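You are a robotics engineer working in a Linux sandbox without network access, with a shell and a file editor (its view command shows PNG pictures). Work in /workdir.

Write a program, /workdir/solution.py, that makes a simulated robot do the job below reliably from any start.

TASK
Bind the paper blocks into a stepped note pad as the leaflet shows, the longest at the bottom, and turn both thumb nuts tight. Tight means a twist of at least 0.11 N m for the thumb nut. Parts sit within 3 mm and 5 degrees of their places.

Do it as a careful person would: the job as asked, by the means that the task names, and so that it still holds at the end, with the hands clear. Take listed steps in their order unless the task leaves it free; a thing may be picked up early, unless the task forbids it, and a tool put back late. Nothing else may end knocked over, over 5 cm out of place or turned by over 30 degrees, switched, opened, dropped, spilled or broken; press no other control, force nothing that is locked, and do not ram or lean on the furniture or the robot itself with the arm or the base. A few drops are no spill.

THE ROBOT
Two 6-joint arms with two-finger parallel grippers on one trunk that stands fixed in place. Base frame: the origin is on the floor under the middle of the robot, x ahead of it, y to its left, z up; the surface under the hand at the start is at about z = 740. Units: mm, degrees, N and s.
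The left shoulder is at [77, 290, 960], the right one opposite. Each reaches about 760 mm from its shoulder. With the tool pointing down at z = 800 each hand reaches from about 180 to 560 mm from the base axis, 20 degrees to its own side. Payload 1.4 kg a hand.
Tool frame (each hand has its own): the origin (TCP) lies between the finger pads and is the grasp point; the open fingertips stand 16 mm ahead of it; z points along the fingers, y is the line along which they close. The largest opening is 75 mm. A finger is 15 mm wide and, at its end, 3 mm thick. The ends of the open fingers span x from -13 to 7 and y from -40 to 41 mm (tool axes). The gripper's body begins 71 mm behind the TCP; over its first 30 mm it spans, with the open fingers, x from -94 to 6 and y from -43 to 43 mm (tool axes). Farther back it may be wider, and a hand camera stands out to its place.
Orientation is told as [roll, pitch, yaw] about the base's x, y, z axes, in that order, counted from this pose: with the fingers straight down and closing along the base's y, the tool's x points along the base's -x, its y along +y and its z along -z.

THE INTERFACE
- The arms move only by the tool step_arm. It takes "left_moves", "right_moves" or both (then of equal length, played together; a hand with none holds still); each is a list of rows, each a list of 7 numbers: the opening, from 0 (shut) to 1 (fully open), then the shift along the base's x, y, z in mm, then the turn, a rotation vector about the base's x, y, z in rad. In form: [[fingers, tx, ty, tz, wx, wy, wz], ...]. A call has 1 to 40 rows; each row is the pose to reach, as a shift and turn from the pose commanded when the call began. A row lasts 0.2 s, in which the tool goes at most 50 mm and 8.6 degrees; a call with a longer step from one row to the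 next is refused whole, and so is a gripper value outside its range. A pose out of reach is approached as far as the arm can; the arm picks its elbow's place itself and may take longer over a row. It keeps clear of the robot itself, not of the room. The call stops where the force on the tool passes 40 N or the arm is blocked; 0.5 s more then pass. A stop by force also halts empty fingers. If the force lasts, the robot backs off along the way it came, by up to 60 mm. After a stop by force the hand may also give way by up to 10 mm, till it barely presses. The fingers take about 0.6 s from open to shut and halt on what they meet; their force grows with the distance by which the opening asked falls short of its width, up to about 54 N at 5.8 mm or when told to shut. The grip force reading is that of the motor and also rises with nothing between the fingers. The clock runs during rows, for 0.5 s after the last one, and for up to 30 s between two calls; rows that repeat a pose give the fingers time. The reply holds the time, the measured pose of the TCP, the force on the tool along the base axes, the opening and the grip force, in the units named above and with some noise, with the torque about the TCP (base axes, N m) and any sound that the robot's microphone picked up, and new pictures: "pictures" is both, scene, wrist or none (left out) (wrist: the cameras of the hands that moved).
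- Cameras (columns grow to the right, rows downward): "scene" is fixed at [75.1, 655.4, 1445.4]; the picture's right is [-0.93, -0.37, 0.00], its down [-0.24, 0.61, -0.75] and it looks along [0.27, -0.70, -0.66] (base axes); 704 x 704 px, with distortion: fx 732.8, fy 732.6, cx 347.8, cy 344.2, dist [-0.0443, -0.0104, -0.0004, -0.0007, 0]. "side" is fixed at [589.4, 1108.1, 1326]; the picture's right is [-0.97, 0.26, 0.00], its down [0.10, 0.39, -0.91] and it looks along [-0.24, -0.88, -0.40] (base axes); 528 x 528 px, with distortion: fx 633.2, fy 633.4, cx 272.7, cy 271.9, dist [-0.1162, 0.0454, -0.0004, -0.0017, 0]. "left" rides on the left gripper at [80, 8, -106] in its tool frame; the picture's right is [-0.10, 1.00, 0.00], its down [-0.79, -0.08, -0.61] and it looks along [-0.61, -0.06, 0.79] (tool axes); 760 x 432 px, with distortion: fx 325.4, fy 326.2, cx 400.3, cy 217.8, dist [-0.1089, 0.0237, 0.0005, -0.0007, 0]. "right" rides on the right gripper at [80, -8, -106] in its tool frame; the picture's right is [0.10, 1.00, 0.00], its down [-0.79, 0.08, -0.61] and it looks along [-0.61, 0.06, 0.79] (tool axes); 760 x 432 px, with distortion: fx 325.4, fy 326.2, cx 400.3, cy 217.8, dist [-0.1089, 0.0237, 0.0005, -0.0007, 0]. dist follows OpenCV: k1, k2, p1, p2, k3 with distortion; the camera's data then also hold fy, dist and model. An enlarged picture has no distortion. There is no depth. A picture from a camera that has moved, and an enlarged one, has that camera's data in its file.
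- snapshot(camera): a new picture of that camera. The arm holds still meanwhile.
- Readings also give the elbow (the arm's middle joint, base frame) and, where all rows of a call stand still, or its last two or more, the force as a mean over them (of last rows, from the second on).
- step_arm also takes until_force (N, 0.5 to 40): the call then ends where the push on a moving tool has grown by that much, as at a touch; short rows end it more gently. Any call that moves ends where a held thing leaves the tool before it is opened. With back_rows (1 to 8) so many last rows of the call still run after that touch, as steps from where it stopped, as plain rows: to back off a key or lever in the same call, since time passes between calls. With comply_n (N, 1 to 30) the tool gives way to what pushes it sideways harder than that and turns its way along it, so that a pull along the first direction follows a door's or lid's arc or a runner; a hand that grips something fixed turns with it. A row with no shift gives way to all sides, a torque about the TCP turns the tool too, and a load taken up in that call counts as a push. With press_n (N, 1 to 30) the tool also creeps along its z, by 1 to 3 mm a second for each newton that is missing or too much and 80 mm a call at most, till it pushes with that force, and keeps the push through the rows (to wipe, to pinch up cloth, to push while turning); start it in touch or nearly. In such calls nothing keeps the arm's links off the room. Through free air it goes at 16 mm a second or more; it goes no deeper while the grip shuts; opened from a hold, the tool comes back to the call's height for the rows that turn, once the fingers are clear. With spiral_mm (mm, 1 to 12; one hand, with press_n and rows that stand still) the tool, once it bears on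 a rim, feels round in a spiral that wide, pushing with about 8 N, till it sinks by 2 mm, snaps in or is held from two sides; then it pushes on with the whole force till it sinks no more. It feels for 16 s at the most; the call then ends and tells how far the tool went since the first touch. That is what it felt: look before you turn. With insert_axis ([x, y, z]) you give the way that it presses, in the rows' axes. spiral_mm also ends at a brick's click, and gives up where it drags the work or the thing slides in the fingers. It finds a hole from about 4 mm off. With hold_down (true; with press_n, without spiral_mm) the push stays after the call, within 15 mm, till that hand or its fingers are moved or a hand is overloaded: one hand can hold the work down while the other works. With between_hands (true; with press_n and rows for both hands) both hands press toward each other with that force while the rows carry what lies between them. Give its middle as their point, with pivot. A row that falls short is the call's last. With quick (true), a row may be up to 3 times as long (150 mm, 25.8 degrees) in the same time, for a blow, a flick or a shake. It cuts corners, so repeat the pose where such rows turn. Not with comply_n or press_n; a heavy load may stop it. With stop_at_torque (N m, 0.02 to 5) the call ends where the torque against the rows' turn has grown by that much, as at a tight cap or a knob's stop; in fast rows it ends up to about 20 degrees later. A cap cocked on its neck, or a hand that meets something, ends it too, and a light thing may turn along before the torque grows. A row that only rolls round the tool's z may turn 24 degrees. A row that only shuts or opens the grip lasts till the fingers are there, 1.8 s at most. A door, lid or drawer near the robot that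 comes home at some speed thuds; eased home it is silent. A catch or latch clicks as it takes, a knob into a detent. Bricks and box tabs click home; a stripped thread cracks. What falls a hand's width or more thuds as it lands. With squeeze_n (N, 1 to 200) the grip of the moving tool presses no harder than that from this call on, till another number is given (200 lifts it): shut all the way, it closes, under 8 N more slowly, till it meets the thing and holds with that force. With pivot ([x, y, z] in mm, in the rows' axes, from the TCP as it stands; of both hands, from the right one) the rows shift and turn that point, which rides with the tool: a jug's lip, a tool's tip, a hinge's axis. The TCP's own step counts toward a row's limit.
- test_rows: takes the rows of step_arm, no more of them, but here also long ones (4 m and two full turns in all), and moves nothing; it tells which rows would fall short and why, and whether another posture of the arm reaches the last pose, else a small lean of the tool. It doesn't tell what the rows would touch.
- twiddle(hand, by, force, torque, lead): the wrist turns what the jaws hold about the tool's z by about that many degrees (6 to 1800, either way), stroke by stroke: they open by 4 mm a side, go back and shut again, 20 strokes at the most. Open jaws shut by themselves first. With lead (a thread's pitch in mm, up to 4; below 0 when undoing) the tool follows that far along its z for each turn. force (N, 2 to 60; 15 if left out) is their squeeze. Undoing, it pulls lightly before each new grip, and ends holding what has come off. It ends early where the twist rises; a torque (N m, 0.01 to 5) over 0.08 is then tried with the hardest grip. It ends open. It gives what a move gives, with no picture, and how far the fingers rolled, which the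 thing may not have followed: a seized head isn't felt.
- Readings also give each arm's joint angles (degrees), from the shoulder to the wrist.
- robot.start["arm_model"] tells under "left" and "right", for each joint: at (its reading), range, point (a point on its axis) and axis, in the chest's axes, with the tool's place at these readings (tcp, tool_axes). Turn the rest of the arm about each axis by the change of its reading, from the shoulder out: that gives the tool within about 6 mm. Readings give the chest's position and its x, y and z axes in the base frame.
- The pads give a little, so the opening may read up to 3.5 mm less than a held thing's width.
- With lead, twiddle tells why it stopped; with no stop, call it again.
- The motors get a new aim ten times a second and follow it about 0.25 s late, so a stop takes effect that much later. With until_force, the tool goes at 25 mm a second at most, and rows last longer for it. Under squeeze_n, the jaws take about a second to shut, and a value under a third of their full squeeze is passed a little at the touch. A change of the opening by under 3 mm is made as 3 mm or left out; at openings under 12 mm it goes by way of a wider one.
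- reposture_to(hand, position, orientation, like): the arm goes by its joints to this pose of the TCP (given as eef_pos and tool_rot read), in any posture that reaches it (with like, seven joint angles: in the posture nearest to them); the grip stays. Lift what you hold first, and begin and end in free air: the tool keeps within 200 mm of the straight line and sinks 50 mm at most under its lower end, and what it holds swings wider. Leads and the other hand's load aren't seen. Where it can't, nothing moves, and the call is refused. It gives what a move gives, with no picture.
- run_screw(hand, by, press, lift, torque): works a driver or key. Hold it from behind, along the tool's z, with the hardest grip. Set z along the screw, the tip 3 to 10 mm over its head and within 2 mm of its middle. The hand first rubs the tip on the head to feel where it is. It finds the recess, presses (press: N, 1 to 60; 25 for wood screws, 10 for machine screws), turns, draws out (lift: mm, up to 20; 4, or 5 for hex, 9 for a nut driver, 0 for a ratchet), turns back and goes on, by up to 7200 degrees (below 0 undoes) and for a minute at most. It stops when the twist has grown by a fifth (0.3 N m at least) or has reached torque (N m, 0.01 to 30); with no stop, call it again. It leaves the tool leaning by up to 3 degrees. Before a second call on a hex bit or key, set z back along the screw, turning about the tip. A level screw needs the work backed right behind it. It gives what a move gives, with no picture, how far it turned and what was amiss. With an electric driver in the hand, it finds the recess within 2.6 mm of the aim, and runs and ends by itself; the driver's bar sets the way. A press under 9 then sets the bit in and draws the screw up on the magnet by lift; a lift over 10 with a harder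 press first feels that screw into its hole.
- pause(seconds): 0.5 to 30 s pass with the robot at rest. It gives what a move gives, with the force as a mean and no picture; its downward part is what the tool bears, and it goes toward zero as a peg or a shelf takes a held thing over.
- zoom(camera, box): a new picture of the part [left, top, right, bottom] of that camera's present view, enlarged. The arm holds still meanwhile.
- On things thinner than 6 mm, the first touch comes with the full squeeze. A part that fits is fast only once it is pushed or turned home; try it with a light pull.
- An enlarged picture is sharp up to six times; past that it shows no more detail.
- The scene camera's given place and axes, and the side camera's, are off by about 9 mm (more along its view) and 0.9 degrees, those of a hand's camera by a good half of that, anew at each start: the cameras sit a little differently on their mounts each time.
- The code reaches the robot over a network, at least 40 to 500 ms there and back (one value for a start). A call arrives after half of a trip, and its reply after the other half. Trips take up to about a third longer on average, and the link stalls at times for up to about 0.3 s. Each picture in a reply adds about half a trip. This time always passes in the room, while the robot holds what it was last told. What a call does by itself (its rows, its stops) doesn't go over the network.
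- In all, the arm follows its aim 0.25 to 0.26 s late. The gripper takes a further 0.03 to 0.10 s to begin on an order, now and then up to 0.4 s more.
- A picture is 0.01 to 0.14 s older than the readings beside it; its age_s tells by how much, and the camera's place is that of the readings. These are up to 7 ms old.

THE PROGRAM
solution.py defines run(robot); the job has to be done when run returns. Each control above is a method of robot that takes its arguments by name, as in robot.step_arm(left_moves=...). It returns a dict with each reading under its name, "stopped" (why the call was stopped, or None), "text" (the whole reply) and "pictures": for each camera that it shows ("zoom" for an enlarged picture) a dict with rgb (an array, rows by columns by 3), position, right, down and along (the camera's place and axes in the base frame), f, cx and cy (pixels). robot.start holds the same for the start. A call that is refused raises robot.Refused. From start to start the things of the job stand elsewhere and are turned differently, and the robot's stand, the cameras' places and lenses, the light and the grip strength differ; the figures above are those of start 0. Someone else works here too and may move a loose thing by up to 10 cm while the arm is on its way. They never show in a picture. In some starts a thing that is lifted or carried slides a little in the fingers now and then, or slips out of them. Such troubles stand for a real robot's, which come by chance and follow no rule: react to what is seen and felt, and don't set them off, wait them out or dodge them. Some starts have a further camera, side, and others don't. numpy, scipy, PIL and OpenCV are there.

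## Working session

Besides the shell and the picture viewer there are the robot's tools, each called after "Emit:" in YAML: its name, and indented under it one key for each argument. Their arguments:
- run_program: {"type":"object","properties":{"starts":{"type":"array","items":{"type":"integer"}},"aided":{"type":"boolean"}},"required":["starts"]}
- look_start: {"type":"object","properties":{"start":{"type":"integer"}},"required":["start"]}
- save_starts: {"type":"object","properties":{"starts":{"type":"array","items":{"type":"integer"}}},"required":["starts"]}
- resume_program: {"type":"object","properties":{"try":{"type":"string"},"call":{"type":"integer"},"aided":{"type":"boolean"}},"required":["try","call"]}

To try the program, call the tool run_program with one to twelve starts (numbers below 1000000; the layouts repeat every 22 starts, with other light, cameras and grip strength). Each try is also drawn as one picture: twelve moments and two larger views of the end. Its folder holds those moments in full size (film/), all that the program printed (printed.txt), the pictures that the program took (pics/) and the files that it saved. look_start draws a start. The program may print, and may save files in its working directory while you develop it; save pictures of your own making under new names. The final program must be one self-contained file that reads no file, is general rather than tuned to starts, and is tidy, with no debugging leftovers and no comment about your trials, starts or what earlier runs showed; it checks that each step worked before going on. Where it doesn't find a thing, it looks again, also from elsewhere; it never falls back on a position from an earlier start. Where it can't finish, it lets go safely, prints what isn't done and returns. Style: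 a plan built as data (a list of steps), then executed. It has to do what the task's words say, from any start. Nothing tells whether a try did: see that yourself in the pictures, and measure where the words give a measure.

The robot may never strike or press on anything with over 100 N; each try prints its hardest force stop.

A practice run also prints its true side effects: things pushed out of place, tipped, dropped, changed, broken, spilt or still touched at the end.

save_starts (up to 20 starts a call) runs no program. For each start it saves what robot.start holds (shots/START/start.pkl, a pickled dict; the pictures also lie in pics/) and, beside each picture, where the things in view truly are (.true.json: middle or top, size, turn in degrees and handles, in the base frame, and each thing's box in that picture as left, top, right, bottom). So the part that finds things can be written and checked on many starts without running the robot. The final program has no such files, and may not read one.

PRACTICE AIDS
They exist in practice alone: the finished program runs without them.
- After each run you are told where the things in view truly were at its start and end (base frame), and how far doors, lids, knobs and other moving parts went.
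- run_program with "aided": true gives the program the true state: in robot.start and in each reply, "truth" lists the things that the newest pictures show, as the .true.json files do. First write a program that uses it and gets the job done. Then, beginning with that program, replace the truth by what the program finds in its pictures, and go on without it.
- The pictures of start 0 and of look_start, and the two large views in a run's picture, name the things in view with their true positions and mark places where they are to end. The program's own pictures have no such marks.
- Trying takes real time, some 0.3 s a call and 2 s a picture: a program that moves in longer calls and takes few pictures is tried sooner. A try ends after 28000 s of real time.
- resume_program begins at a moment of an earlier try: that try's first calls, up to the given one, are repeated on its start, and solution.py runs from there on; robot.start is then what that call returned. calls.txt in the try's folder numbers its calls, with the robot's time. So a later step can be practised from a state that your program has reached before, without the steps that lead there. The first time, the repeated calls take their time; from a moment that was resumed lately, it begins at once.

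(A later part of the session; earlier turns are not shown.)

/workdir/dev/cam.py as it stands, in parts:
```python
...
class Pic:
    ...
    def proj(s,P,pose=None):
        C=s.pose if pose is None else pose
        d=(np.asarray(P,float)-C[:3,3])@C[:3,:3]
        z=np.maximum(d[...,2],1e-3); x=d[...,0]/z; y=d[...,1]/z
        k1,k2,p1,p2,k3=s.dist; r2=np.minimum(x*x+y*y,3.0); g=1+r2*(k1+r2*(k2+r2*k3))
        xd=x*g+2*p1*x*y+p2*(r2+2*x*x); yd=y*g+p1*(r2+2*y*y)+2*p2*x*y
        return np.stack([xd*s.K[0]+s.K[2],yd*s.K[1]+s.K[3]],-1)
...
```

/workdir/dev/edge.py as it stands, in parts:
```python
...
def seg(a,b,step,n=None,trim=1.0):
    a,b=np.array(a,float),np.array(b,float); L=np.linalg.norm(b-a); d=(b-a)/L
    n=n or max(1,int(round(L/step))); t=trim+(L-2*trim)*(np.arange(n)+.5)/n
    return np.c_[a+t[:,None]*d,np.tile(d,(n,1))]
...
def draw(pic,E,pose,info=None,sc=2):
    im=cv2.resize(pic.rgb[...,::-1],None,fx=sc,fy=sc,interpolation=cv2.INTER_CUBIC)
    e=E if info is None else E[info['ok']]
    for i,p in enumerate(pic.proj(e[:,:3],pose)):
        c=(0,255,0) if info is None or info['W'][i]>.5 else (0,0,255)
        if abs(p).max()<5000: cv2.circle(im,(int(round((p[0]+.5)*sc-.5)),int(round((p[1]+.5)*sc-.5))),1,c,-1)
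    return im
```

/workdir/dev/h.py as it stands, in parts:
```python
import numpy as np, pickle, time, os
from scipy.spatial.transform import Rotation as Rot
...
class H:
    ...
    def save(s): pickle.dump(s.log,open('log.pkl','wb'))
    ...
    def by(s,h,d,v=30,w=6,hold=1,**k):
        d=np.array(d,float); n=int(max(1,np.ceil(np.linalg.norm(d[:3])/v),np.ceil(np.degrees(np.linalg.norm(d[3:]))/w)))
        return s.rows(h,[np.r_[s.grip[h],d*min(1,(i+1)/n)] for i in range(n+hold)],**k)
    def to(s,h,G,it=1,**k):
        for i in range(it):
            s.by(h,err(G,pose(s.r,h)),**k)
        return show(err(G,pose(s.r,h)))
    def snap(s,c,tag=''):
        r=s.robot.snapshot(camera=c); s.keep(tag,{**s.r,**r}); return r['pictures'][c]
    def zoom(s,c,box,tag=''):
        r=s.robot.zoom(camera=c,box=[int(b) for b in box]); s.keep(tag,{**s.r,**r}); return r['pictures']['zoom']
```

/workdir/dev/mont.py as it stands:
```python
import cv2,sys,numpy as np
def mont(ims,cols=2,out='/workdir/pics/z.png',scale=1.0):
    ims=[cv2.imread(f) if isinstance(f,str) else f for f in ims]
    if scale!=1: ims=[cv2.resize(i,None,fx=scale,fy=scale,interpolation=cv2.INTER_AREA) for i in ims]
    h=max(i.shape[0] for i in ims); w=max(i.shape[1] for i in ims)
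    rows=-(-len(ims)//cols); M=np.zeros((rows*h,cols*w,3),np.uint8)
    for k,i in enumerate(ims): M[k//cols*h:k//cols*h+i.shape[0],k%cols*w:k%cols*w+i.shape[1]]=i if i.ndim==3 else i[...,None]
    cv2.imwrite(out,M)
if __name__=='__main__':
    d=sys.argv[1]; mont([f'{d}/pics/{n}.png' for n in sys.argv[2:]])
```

```bash
mkdir -p /workdir/src; cd /workdir/src
cat > a_geom.py <<'EOF'
import cv2
import numpy as np

# ---------------------------------------------------------------- geometry

X, Y, Z = np.eye(3)
DOWN = np.diag([-1.0, 1.0, -1.0])           # tool axes at roll = pitch = yaw = 0
inv, norm, rad = np.linalg.inv, np.linalg.norm, np.radians


def rot(vector):
    return cv2.Rodrigues(np.asarray(vector, float))[0]


def rotvec(matrix):
    return Rotation.from_matrix(matrix).as_rotvec()


def frame(axes=np.eye(3), origin=(0, 0, 0)):
    pose = np.eye(4)
    pose[:3, :3], pose[:3, 3] = axes, origin
    return pose


def flat(origin, yaw=0.0):
    return frame(rot(Z * rad(yaw)), origin)


def tool(origin, yaw=0.0, tilt=0.0):
    """Tool pose with the fingers leaning forward by tilt about their closing line."""
    return frame(rot(Z * rad(yaw)) @ rot(-Y * rad(tilt)) @ DOWN, origin)


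def twist(x):
    return frame(rot(x[3:6]), x[:3])


def shifted(pose, shift):
    return frame(origin=shift) @ pose


def apply(pose, points):
    return np.asarray(points, float) @ pose[:3, :3].T + pose[:3, 3]


def offset(goal, pose):
    """Shift and rotation vector, in the outer axes, that take pose to goal."""
    return np.r_[goal[:3, 3] - pose[:3, 3], rotvec(goal[:3, :3] @ pose[:3, :3].T)]


def moved(pose, step):
    return frame(rot(step[3:]) @ pose[:3, :3], pose[:3, 3] + step[:3])


def yaw_of(pose):
    """Heading of a pose's y axis from the outer y axis, in degrees."""
    return np.degrees(np.arctan2(-pose[0, 1], pose[1, 1]))


def lean_of(pose):
    return np.degrees(np.arccos(np.clip(pose[2, 2], -1, 1)))


def wrap(angle, period=360.0):
    return (angle + period / 2) % period - period / 2
EOF
sed -i 's/^import numpy as np$/import numpy as np\nfrom scipy.spatial.transform import Rotation/' a_geom.py
cat > /workdir/solution.py <<'EOF'
import sys,os,time
sys.path.insert(0,'/workdir/dev')
from h import *
def run(robot):
    s=H(robot); st=robot.start
    s.to('right',tool((330,-200,900),0,0))
    s.to('left',tool((430,60,860),0,35))
    for g in (1,.75,.5,.25,0):
        s.grip['left']=g; s.by('left',[0]*6,hold=4,pictures='wrist',tag='own')
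        print(s.r['left_opening'])
        s.zoom('left',(270,130,530,278),tag='ownz')
    s.grip['left']=.75
    s.to('left',tool((400,60,860),0,0))
    s.to('right',tool((400,-70,860),85,45),it=2)
    s.snap('right',tag='side')
    s.to('left',tool((400,60,860),-80,0))
    s.snap('right',tag='side')
    s.save()
EOF
```

```text
(no output)
```

Emit:
run_program:
  starts: [1]

```text
start 1: the program ran to its end; ended at 27 s after 18 calls; force stops 0; side effects: none; picture: runs/009_start1/film.png
truly, at the start (base frame, mm): purple paper block middle [522.0, 113.0, 755.0], turned -89.0 degrees; blue paper block middle [526.0, -175.0, 755.0], turned -91.0 degrees; teal paper block middle [530.0, -95.0, 755.0], turned -89.0 degrees; green paper block middle [534.0, 196.0, 755.0], turned -91.0 degrees; yellow paper block middle [538.0, -259.0, 755.0], turned -89.0 degrees; orange paper block middle [385.0, 115.0, 755.0], turned -91.0 degrees; red paper block middle [389.0, -176.0, 755.0], turned -89.0 degrees; pink paper block middle [551.0, 287.0, 755.0], turned -91.0 degrees; front cover middle [397.0, 196.0, 755.0], turned -89.0 degrees; binding bar middle [361.0, -16.0, 742.0], turned -143.0 degrees; thumb nut middle [315.0, 48.0, 747.0], turned -88.0 degrees; thumb nut middle [301.0, -56.0, 747.0], turned -61.0 degrees; green tape roll middle [455.0, 400.0, 747.0], turned -90.0 degrees; back board middle [493.0, 10.0, 763.0], turned -90.0 degrees; blue tape roll middle [390.0, 475.0, 747.0], turned -90.0 degrees; red tape roll middle [552.0, 400.0, 747.0], turned -90.0 degrees
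truly, at the end (base frame, mm): purple paper block middle [522.0, 113.0, 755.0], turned -89.0 degrees; blue paper block middle [526.0, -175.0, 755.0], turned -91.0 degrees; teal paper block middle [530.0, -95.0, 755.0], turned -89.0 degrees; green paper block middle [534.0, 196.0, 755.0], turned -91.0 degrees; yellow paper block middle [538.0, -259.0, 755.0], turned -89.0 degrees; orange paper block middle [385.0, 115.0, 755.0], turned -91.0 degrees; red paper block middle [389.0, -176.0, 755.0], turned -89.0 degrees; pink paper block middle [551.0, 287.0, 755.0], turned -91.0 degrees; front cover middle [397.0, 196.0, 755.0], turned -89.0 degrees; binding bar middle [361.0, -16.0, 742.0], turned -143.0 degrees; thumb nut middle [315.0, 48.0, 747.0], turned -88.0 degrees; thumb nut middle [301.0, -56.0, 747.0], turned -61.0 degrees; back board middle [493.0, 10.0, 763.0], turned -90.0 degrees; leaflet middle [691.0, 10.0, 873.0], turned -90.0 degrees; green tape roll middle [455.0, 400.0, 747.0], turned -90.0 degrees; red tape roll middle [552.0, 400.0, 747.0], turned -90.0 degrees
75.0
56.1
38.1
18.9
0.0
```

```bash
cd /workdir; ls runs/009_start1/pics/*.png | xargs -n1 basename | tr '\n' ' '; python3 - <<'EOF'
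import sys; sys.path.insert(0,'dev')
from mont import *
import glob
f=sorted(glob.glob('runs/009_start1/pics/*.png'))
f=[x for x in f if '000_' not in x]
ims=[cv2.imread(x) for x in f]
g=lambda i:(255*(i/255.)**.6).astype(np.uint8)
mont([g(ims[k]) for k in (0,1,2,7,10,11)],cols=2)
EOF
```

```text
000_left.png 000_right.png 000_scene.png 000_side.png 003_left.png 005_zoom.png 006_left.png 007_zoom.png 008_left.png 009_zoom.png 010_left.png 012_zoom.png 013_left.png 014_zoom.png 019_right.png 022_right.png 
```

View /workdir/pics/z.png

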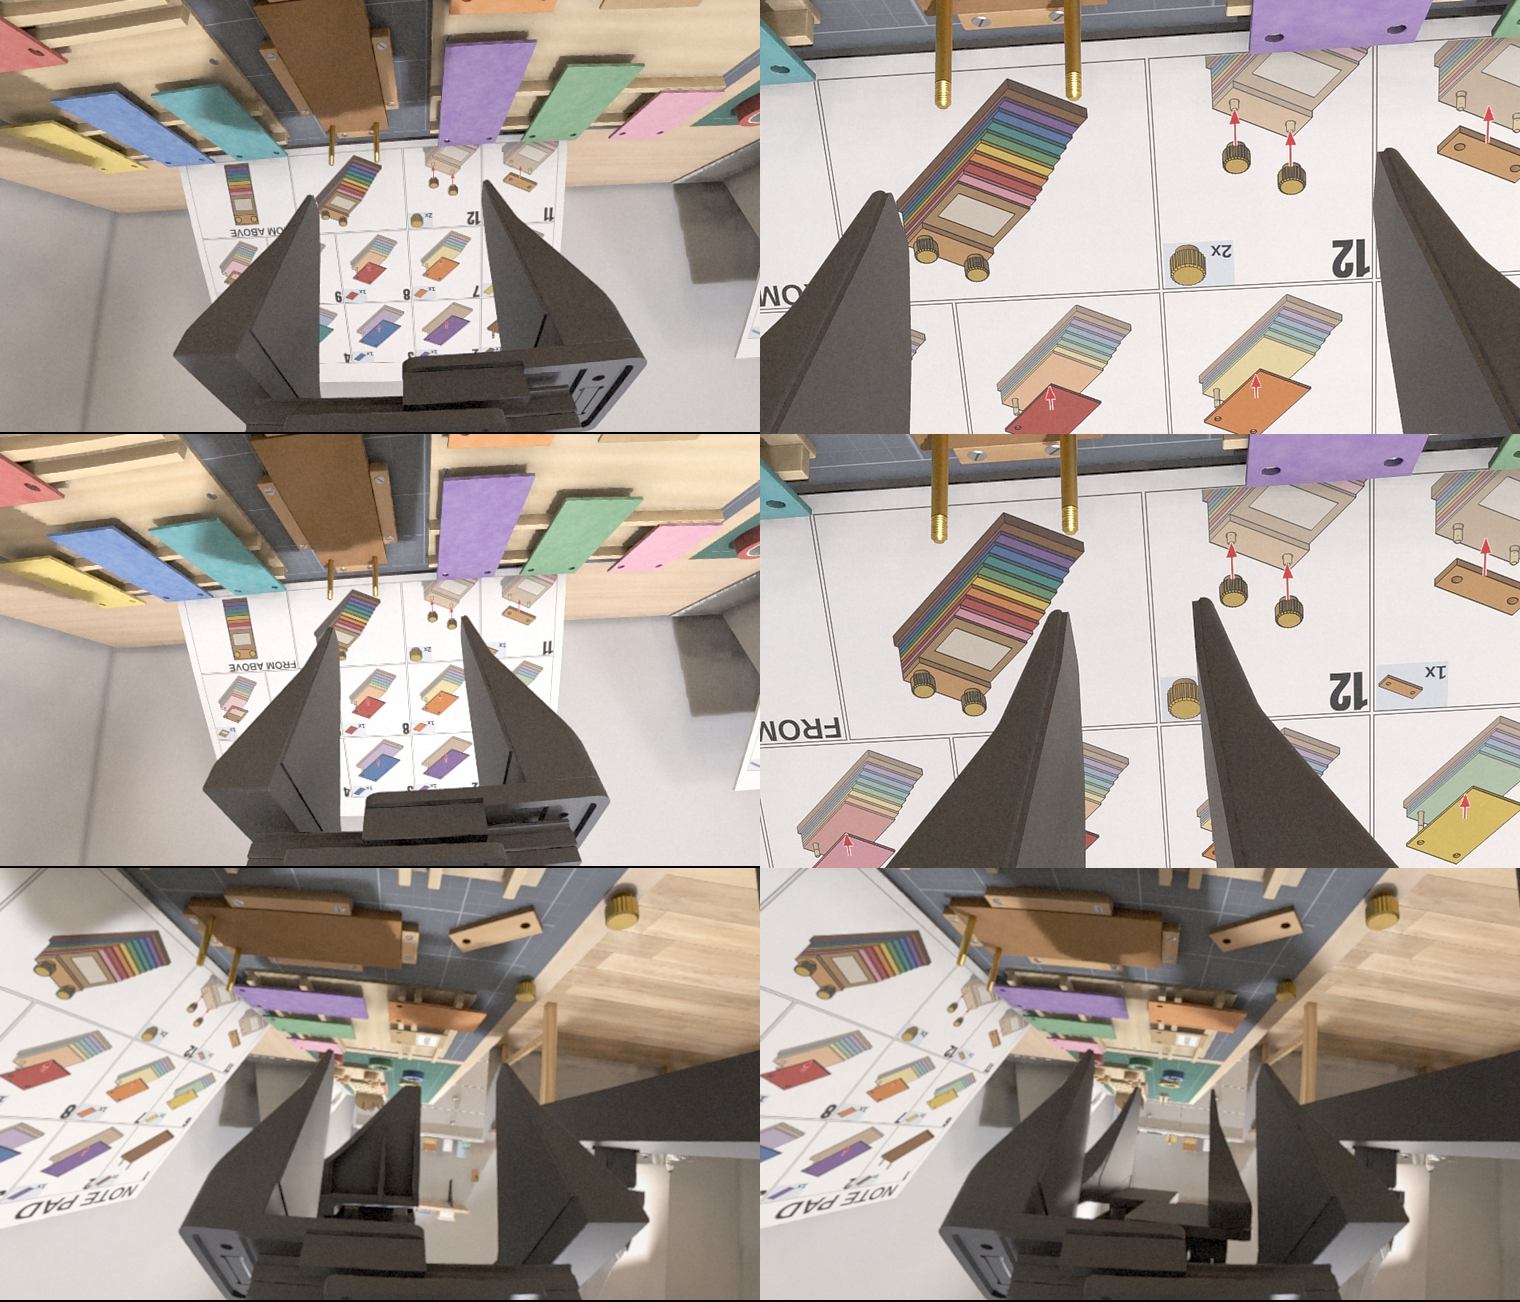

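```bash
cd /workdir; cat > dev/fing.py <<'EOF'
import sys; sys.path.insert(0,'dev')
from edge import *; from h import *; from mont import *
L=pickle.load(open('runs/009_start1/log.pkl','rb'))
P=[]
for t,r,c in L:
    if t in('own','ownz'):
        p=Pic(r['pictures']['left' if t=='own' else 'zoom']); p.pose=np.linalg.inv(pose(r,'left'))@p.read; p.g=r['left_opening']/2; p.t=t; P.append(p)
print(P[0].pose, P[1].K)
ims=[]
for p in P[:6]:
  if p.t=='ownz' or p is P[0]:
    row=[]
    for s in (1,-1):
        res=.2; xs=np.arange(20,-60,-res); zs=np.arange(-60,30,res)
        Xg,Zg=np.meshgrid(xs,zs); q=p.proj(np.stack([Xg,np.full_like(Xg,s*p.g),Zg],-1)).astype(np.float32)
        im=cv2.remap(p.rgb[...,::-1],q[...,0],q[...,1],cv2.INTER_CUBIC); im=(255*(im/255.)**.5).astype(np.uint8)
        for x in range(-60,20,10): cv2.line(im,(int((20-x)/res),0),(int((20-x)/res),450),(0,255,0) if x==0 else (255,200,0),1)
        for z in range(-60,30,10): cv2.line(im,(0,int((z+60)/res)),(400,int((z+60)/res)),(0,255,0) if z==0 else (255,200,0),1)
        ims.append(im)
mont(ims[:8],cols=4)
EOF
python3 dev/fing.py
```

```text
[[  -0.1    -0.79   -0.61   78.92]
 [   1.     -0.08   -0.06    7.45]
 [   0.     -0.61    0.79 -105.65]
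 [   0.      0.      0.      1.  ]] [927.  927.  380.5 257.8]
```

View /workdir/pics/z.png

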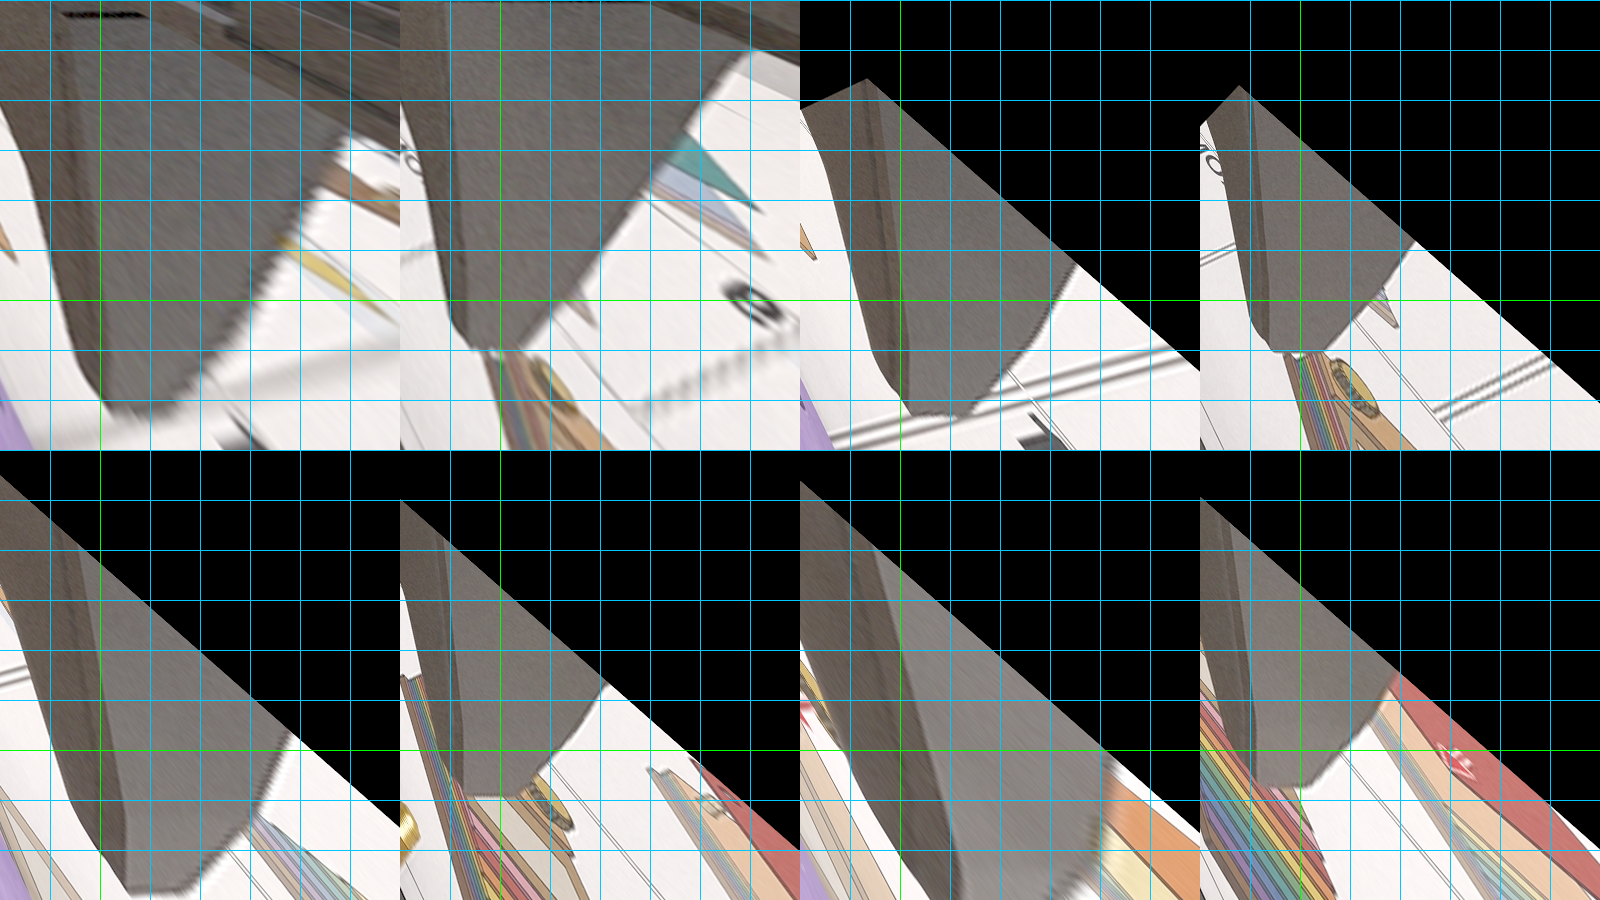

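```bash
cd /workdir; cat > dev/fing2.py <<'EOF'
import sys; sys.path.insert(0,'dev')
from edge import *; from h import *; from mont import *
L=pickle.load(open('runs/009_start1/log.pkl','rb'))
P=[]
for t,r,c in L:
    if t in('own','ownz'):
        p=Pic(r['pictures']['left' if t=='own' else 'zoom']); p.pose=np.linalg.inv(pose(r,'left'))@p.read; p.g=r['left_opening']/2; p.t=t; P.append(p)
# outline from inner-back base, over tip, to outer-front base
V0=np.array([(-45,0,-45),(-28,0,-15),(-15,0,5),(-7,0,16),(3,0,16),(3,2.5,16),(4,6,-5),(5,9,-22),(6,20,-45)],float)
free=[(0,0),(1,0),(2,0),(2,2),(3,0),(4,0),(5,1),(6,1),(7,1),(7,2),(8,1)]
def model(x):
    V=V0.copy()
    for k,(i,j) in enumerate(free): V[i,j]+=x[k]
    V[5:,0]=V[4,0]+(16-V[5:,2])*x[-2]; V[:,1]+=x[-1]
    return V
def edges(V,g):
    E=[]
    for s in (1,-1):
        W=V.copy(); W[:,1]=s*(W[:,1]+g)
        for i in range(len(W)-1):
            e=seg(W[i],W[i+1],0,[10,10,8,5,3,10,10,10][i],trim=.6)
            if s<0: e[:,3:]*=-1
            E.append(e)
    return np.vstack(E)
def measure(p,E,C,reach):
    q=p.proj(E[:,:3],C); t=p.proj(E[:,:3]+.1*E[:,3:6],C)-q; t/=np.linalg.norm(t,axis=1)[:,None]+1e-9
    n=np.c_[-t[:,1],t[:,0]]; s=np.arange(-reach,reach+.01,.25)
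    g=cv2.GaussianBlur(p.rgb.astype(np.float32).mean(2),(0,0),.6)
    m=(q[:,None]+s[None,:,None]*n[:,None]).astype(np.float32); v=cv2.remap(g,m[...,0],m[...,1],cv2.INTER_CUBIC,borderMode=cv2.BORDER_REPLICATE)
    d=np.gradient(np.minimum(v,170),axis=1)*SIGN; d=d*(v<120); k=d.argmax(1)
    ok=(d.max(1)>3)&(q[:,0]>8)&(q[:,0]<752)&(q[:,1]>8)&(q[:,1]<424)
    return q+s[k][:,None]*n,n,ok
SIGN=1
x=np.zeros(6+len(free)+2); x[1]=-2
for SIGN in (1,-1):
    m,n,ok=measure(P[1],edges(model(x[6:]),P[1].g),P[1].pose@twist(x[:6]),25); print(ok.mean())
    if ok.mean()>.6: break
def cam(p,x): return T(rv(x[3:6])@p.pose[:3,:3],p.pose[:3,3]+x[:3])
U=P[:8]
for reach in (8,6,4,3,2,2):
    M=[measure(p,edges(model(x[6:]),p.g),cam(p,x),reach*p.K[0]/325) for p in U]
    def f(x):
        V=model(x[6:]); r=[(((p.proj(edges(V,p.g)[:,:3],cam(p,x))-m)*n).sum(1))[ok] for p,(m,n,ok) in zip(U,M)]
        return np.r_[np.concatenate(r),x[:3]/3,x[3:6]/.008,x[6:]/20]
    r=least_squares(f,x,loss='soft_l1',f_scale=.5,x_scale='jac'); x=r.x; print(np.median(abs(r.fun)),len(r.fun))
print(x[:3],np.degrees(x[3:6]),x[-2:]); print(model(x[6:]))
pickle.dump(model(x[6:]),open('dev/finger.pkl','wb'))
mont([draw(p,edges(model(x[6:]),p.g),cam(p,x),sc=1) for p in (U[0],U[1],U[4],U[5])])
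EOF
python3 dev/fing2.py
```

```text
0.2196969696969697
0.5984848484848485
1.9839978466147357 562
0.652360133478589 707
0.45935440933465677 827
0.42609562171903065 825
0.3834392995956042 807
0.42498030782913787 796
[ 0.11  3.27 -0.68] [ 0.32 -0.01  0.36] [-0.02  0.3 ]
[[-49.09   0.3  -45.  ]
 [-32.04   0.3  -15.  ]
 [ -5.56   0.3   20.96]
 [-11.46   0.3   16.  ]
 [  2.66   0.3   16.  ]
 [  2.66   3.08  16.  ]
 [  2.25   6.99  -5.  ]
 [  2.14   8.2  -11.05]
 [  1.48  22.97 -45.  ]]
```

View /workdir/pics/z.png

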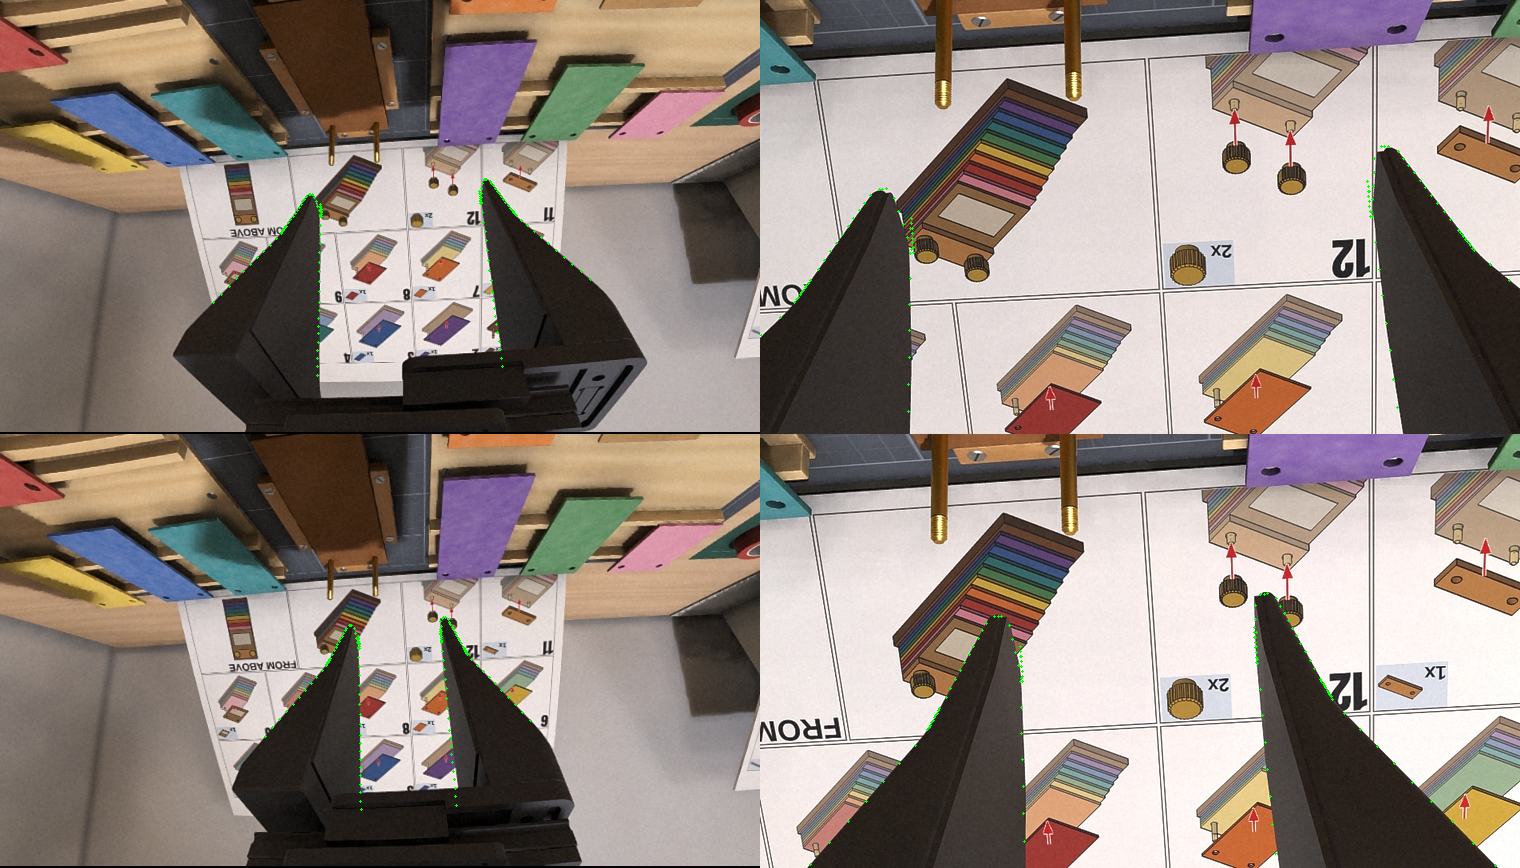

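```bash
cd /workdir; sed -i 's/^V0=.*/V0=np.array([(-49,0,-45),(-32,0,-15),(-19,0,4),(-8,0,16),(2.6,0,16),(2.6,2.8,16),(2.6,5,3),(2.6,8.2,-12),(2.6,23,-45)],float)/; s/x\[1\]=-2/x[1]=3.2/; s/for reach in (8,6,4,3,2,2)/for reach in (3,3,2,2,1.5,1.5)/; s/(6,1),(7,1)/(6,1),(6,2),(7,1)/' dev/fing2.py
sed -i 's/^for SIGN in (1,-1):/for SIGN in (-1,):/' dev/fing2.py
cat >> dev/fing2.py <<'EOF'
V=model(x[6:]); XS={'left':[],'right':[]}
for st in range(22):
    S=pickle.load(open(f'shots/{st}/start.pkl','rb'))
    for h in XS:
        p=Pic(S['pictures'][h]); p.pose=np.linalg.inv(pose(S,h))@p.read; E=edges(V,S[h+'_opening']/2)
        g=cv2.GaussianBlur(np.log(p.rgb.astype(np.float32).mean(2)+10),(0,0),1.5)
        def sc(x):
            C=cam(p,x); q=p.proj(E[:,:3],C); t=p.proj(E[:,:3]+.1*E[:,3:6],C)-q; t/=np.linalg.norm(t,axis=1)[:,None]; n=np.c_[-t[:,1],t[:,0]]*SIGN
            a=cv2.remap(g,(q+2*n).astype(np.float32)[None],None,1)[0]-cv2.remap(g,(q-2*n).astype(np.float32)[None],None,1)[0]
            return np.clip(a,-.3,.5).mean()
        R=p.pose[:3,:3]; G=np.arange(-9,9.1,1.)
        y=max((np.r_[R@(a,b,c),0,0,0] for a in G for b in G for c in G[::3]),key=sc)
        for reach in (4,3,2,2):
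            m,n,ok=measure(p,E,cam(p,y),reach)
            r=least_squares(lambda x:np.r_[((p.proj(E[:,:3],cam(p,x))-m)*n).sum(1)[ok],x[:3]/8,x[3:]/.016],y,loss='soft_l1',f_scale=.3,x_scale='jac'); y=r.x
        XS[h].append(np.r_[y[:3],np.degrees(y[3:]),np.median(abs(r.fun)),ok.mean(),p.pose[:3,3]])
for h in XS: a=np.array(XS[h]); print(h,'\n',a.mean(0),'\n',a.std(0),'\n',np.median(a,0))
print(np.array(XS['left'])[:8])
EOF
python3 dev/fing2.py
```

```text
0.5378787878787878
0.31269443466018015 736
0.36334661160485593 896
0.2952864086405693 899
0.3152608918324338 896
0.28288553611210815 891
0.28451716916357517 890
[ 0.05  3.46 -0.42] [ 0.37 -0.02  0.44] [-0.02  0.24]
[[-50.4    0.24 -45.  ]
 [-29.54   0.24 -15.  ]
 [-22.5    0.24  -0.04]
 [ -8.16   0.24  16.  ]
 [  2.73   0.24  16.  ]
 [  2.73   3.05  16.  ]
 [  2.32   6.57  -2.87]
 [  2.14   8.15 -10.83]
 [  1.4   23.09 -45.  ]]
left 
 [  -2.69    0.07   -0.57    0.17    0.25    0.17    0.28    0.82   79.52    7.85 -105.97] 
 [3.54 3.15 5.25 0.54 0.31 0.52 0.04 0.05 0.53 0.54 0.22] 
 [  -2.63    0.06   -0.7     0.06    0.23    0.11    0.27    0.81   79.55    7.8  -105.95]
right 
 [  -1.7    -2.34   -1.72   -0.47    0.03   -0.69    0.3     0.59   79.51   -7.85 -107.02] 
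 [4.54 4.16 4.72 0.44 0.38 0.71 0.07 0.16 0.34 0.29 0.23] 
 [  -1.3    -1.26   -2.53   -0.47    0.1    -0.56    0.28    0.6    79.5    -7.8  -107.06]
[[   0.17    0.68   -4.49    0.34    0.27    1.49    0.3     0.83   80.05    8.05 -105.63]
 [   0.6     3.35    0.24    0.46   -0.07    0.42    0.26    0.89   78.39    7.64 -106.21]
 [   2.82   -0.51    0.15    0.43    0.01   -0.03    0.26    0.81   79.1     7.18 -106.08]
 [  -7.64   -3.72    4.53   -0.71    0.39    0.39    0.3     0.91   79.31    7.37 -105.94]
 [  -1.52   -0.83    5.31    0.56    0.83    0.11    0.31    0.83   78.98    8.45 -105.51]
 [  -1.09    1.7    -8.66    0.03    0.05   -0.16    0.27    0.73   79.04    8.14 -106.16]
 [ -10.55    0.63    6.42    0.87    0.45    0.87    0.41    0.87   79.65    8.64 -105.76]
 [  -2.58   -1.54   -2.08    0.08    0.57   -0.08    0.29    0.77   79.37    8.43 -106.23]]
```

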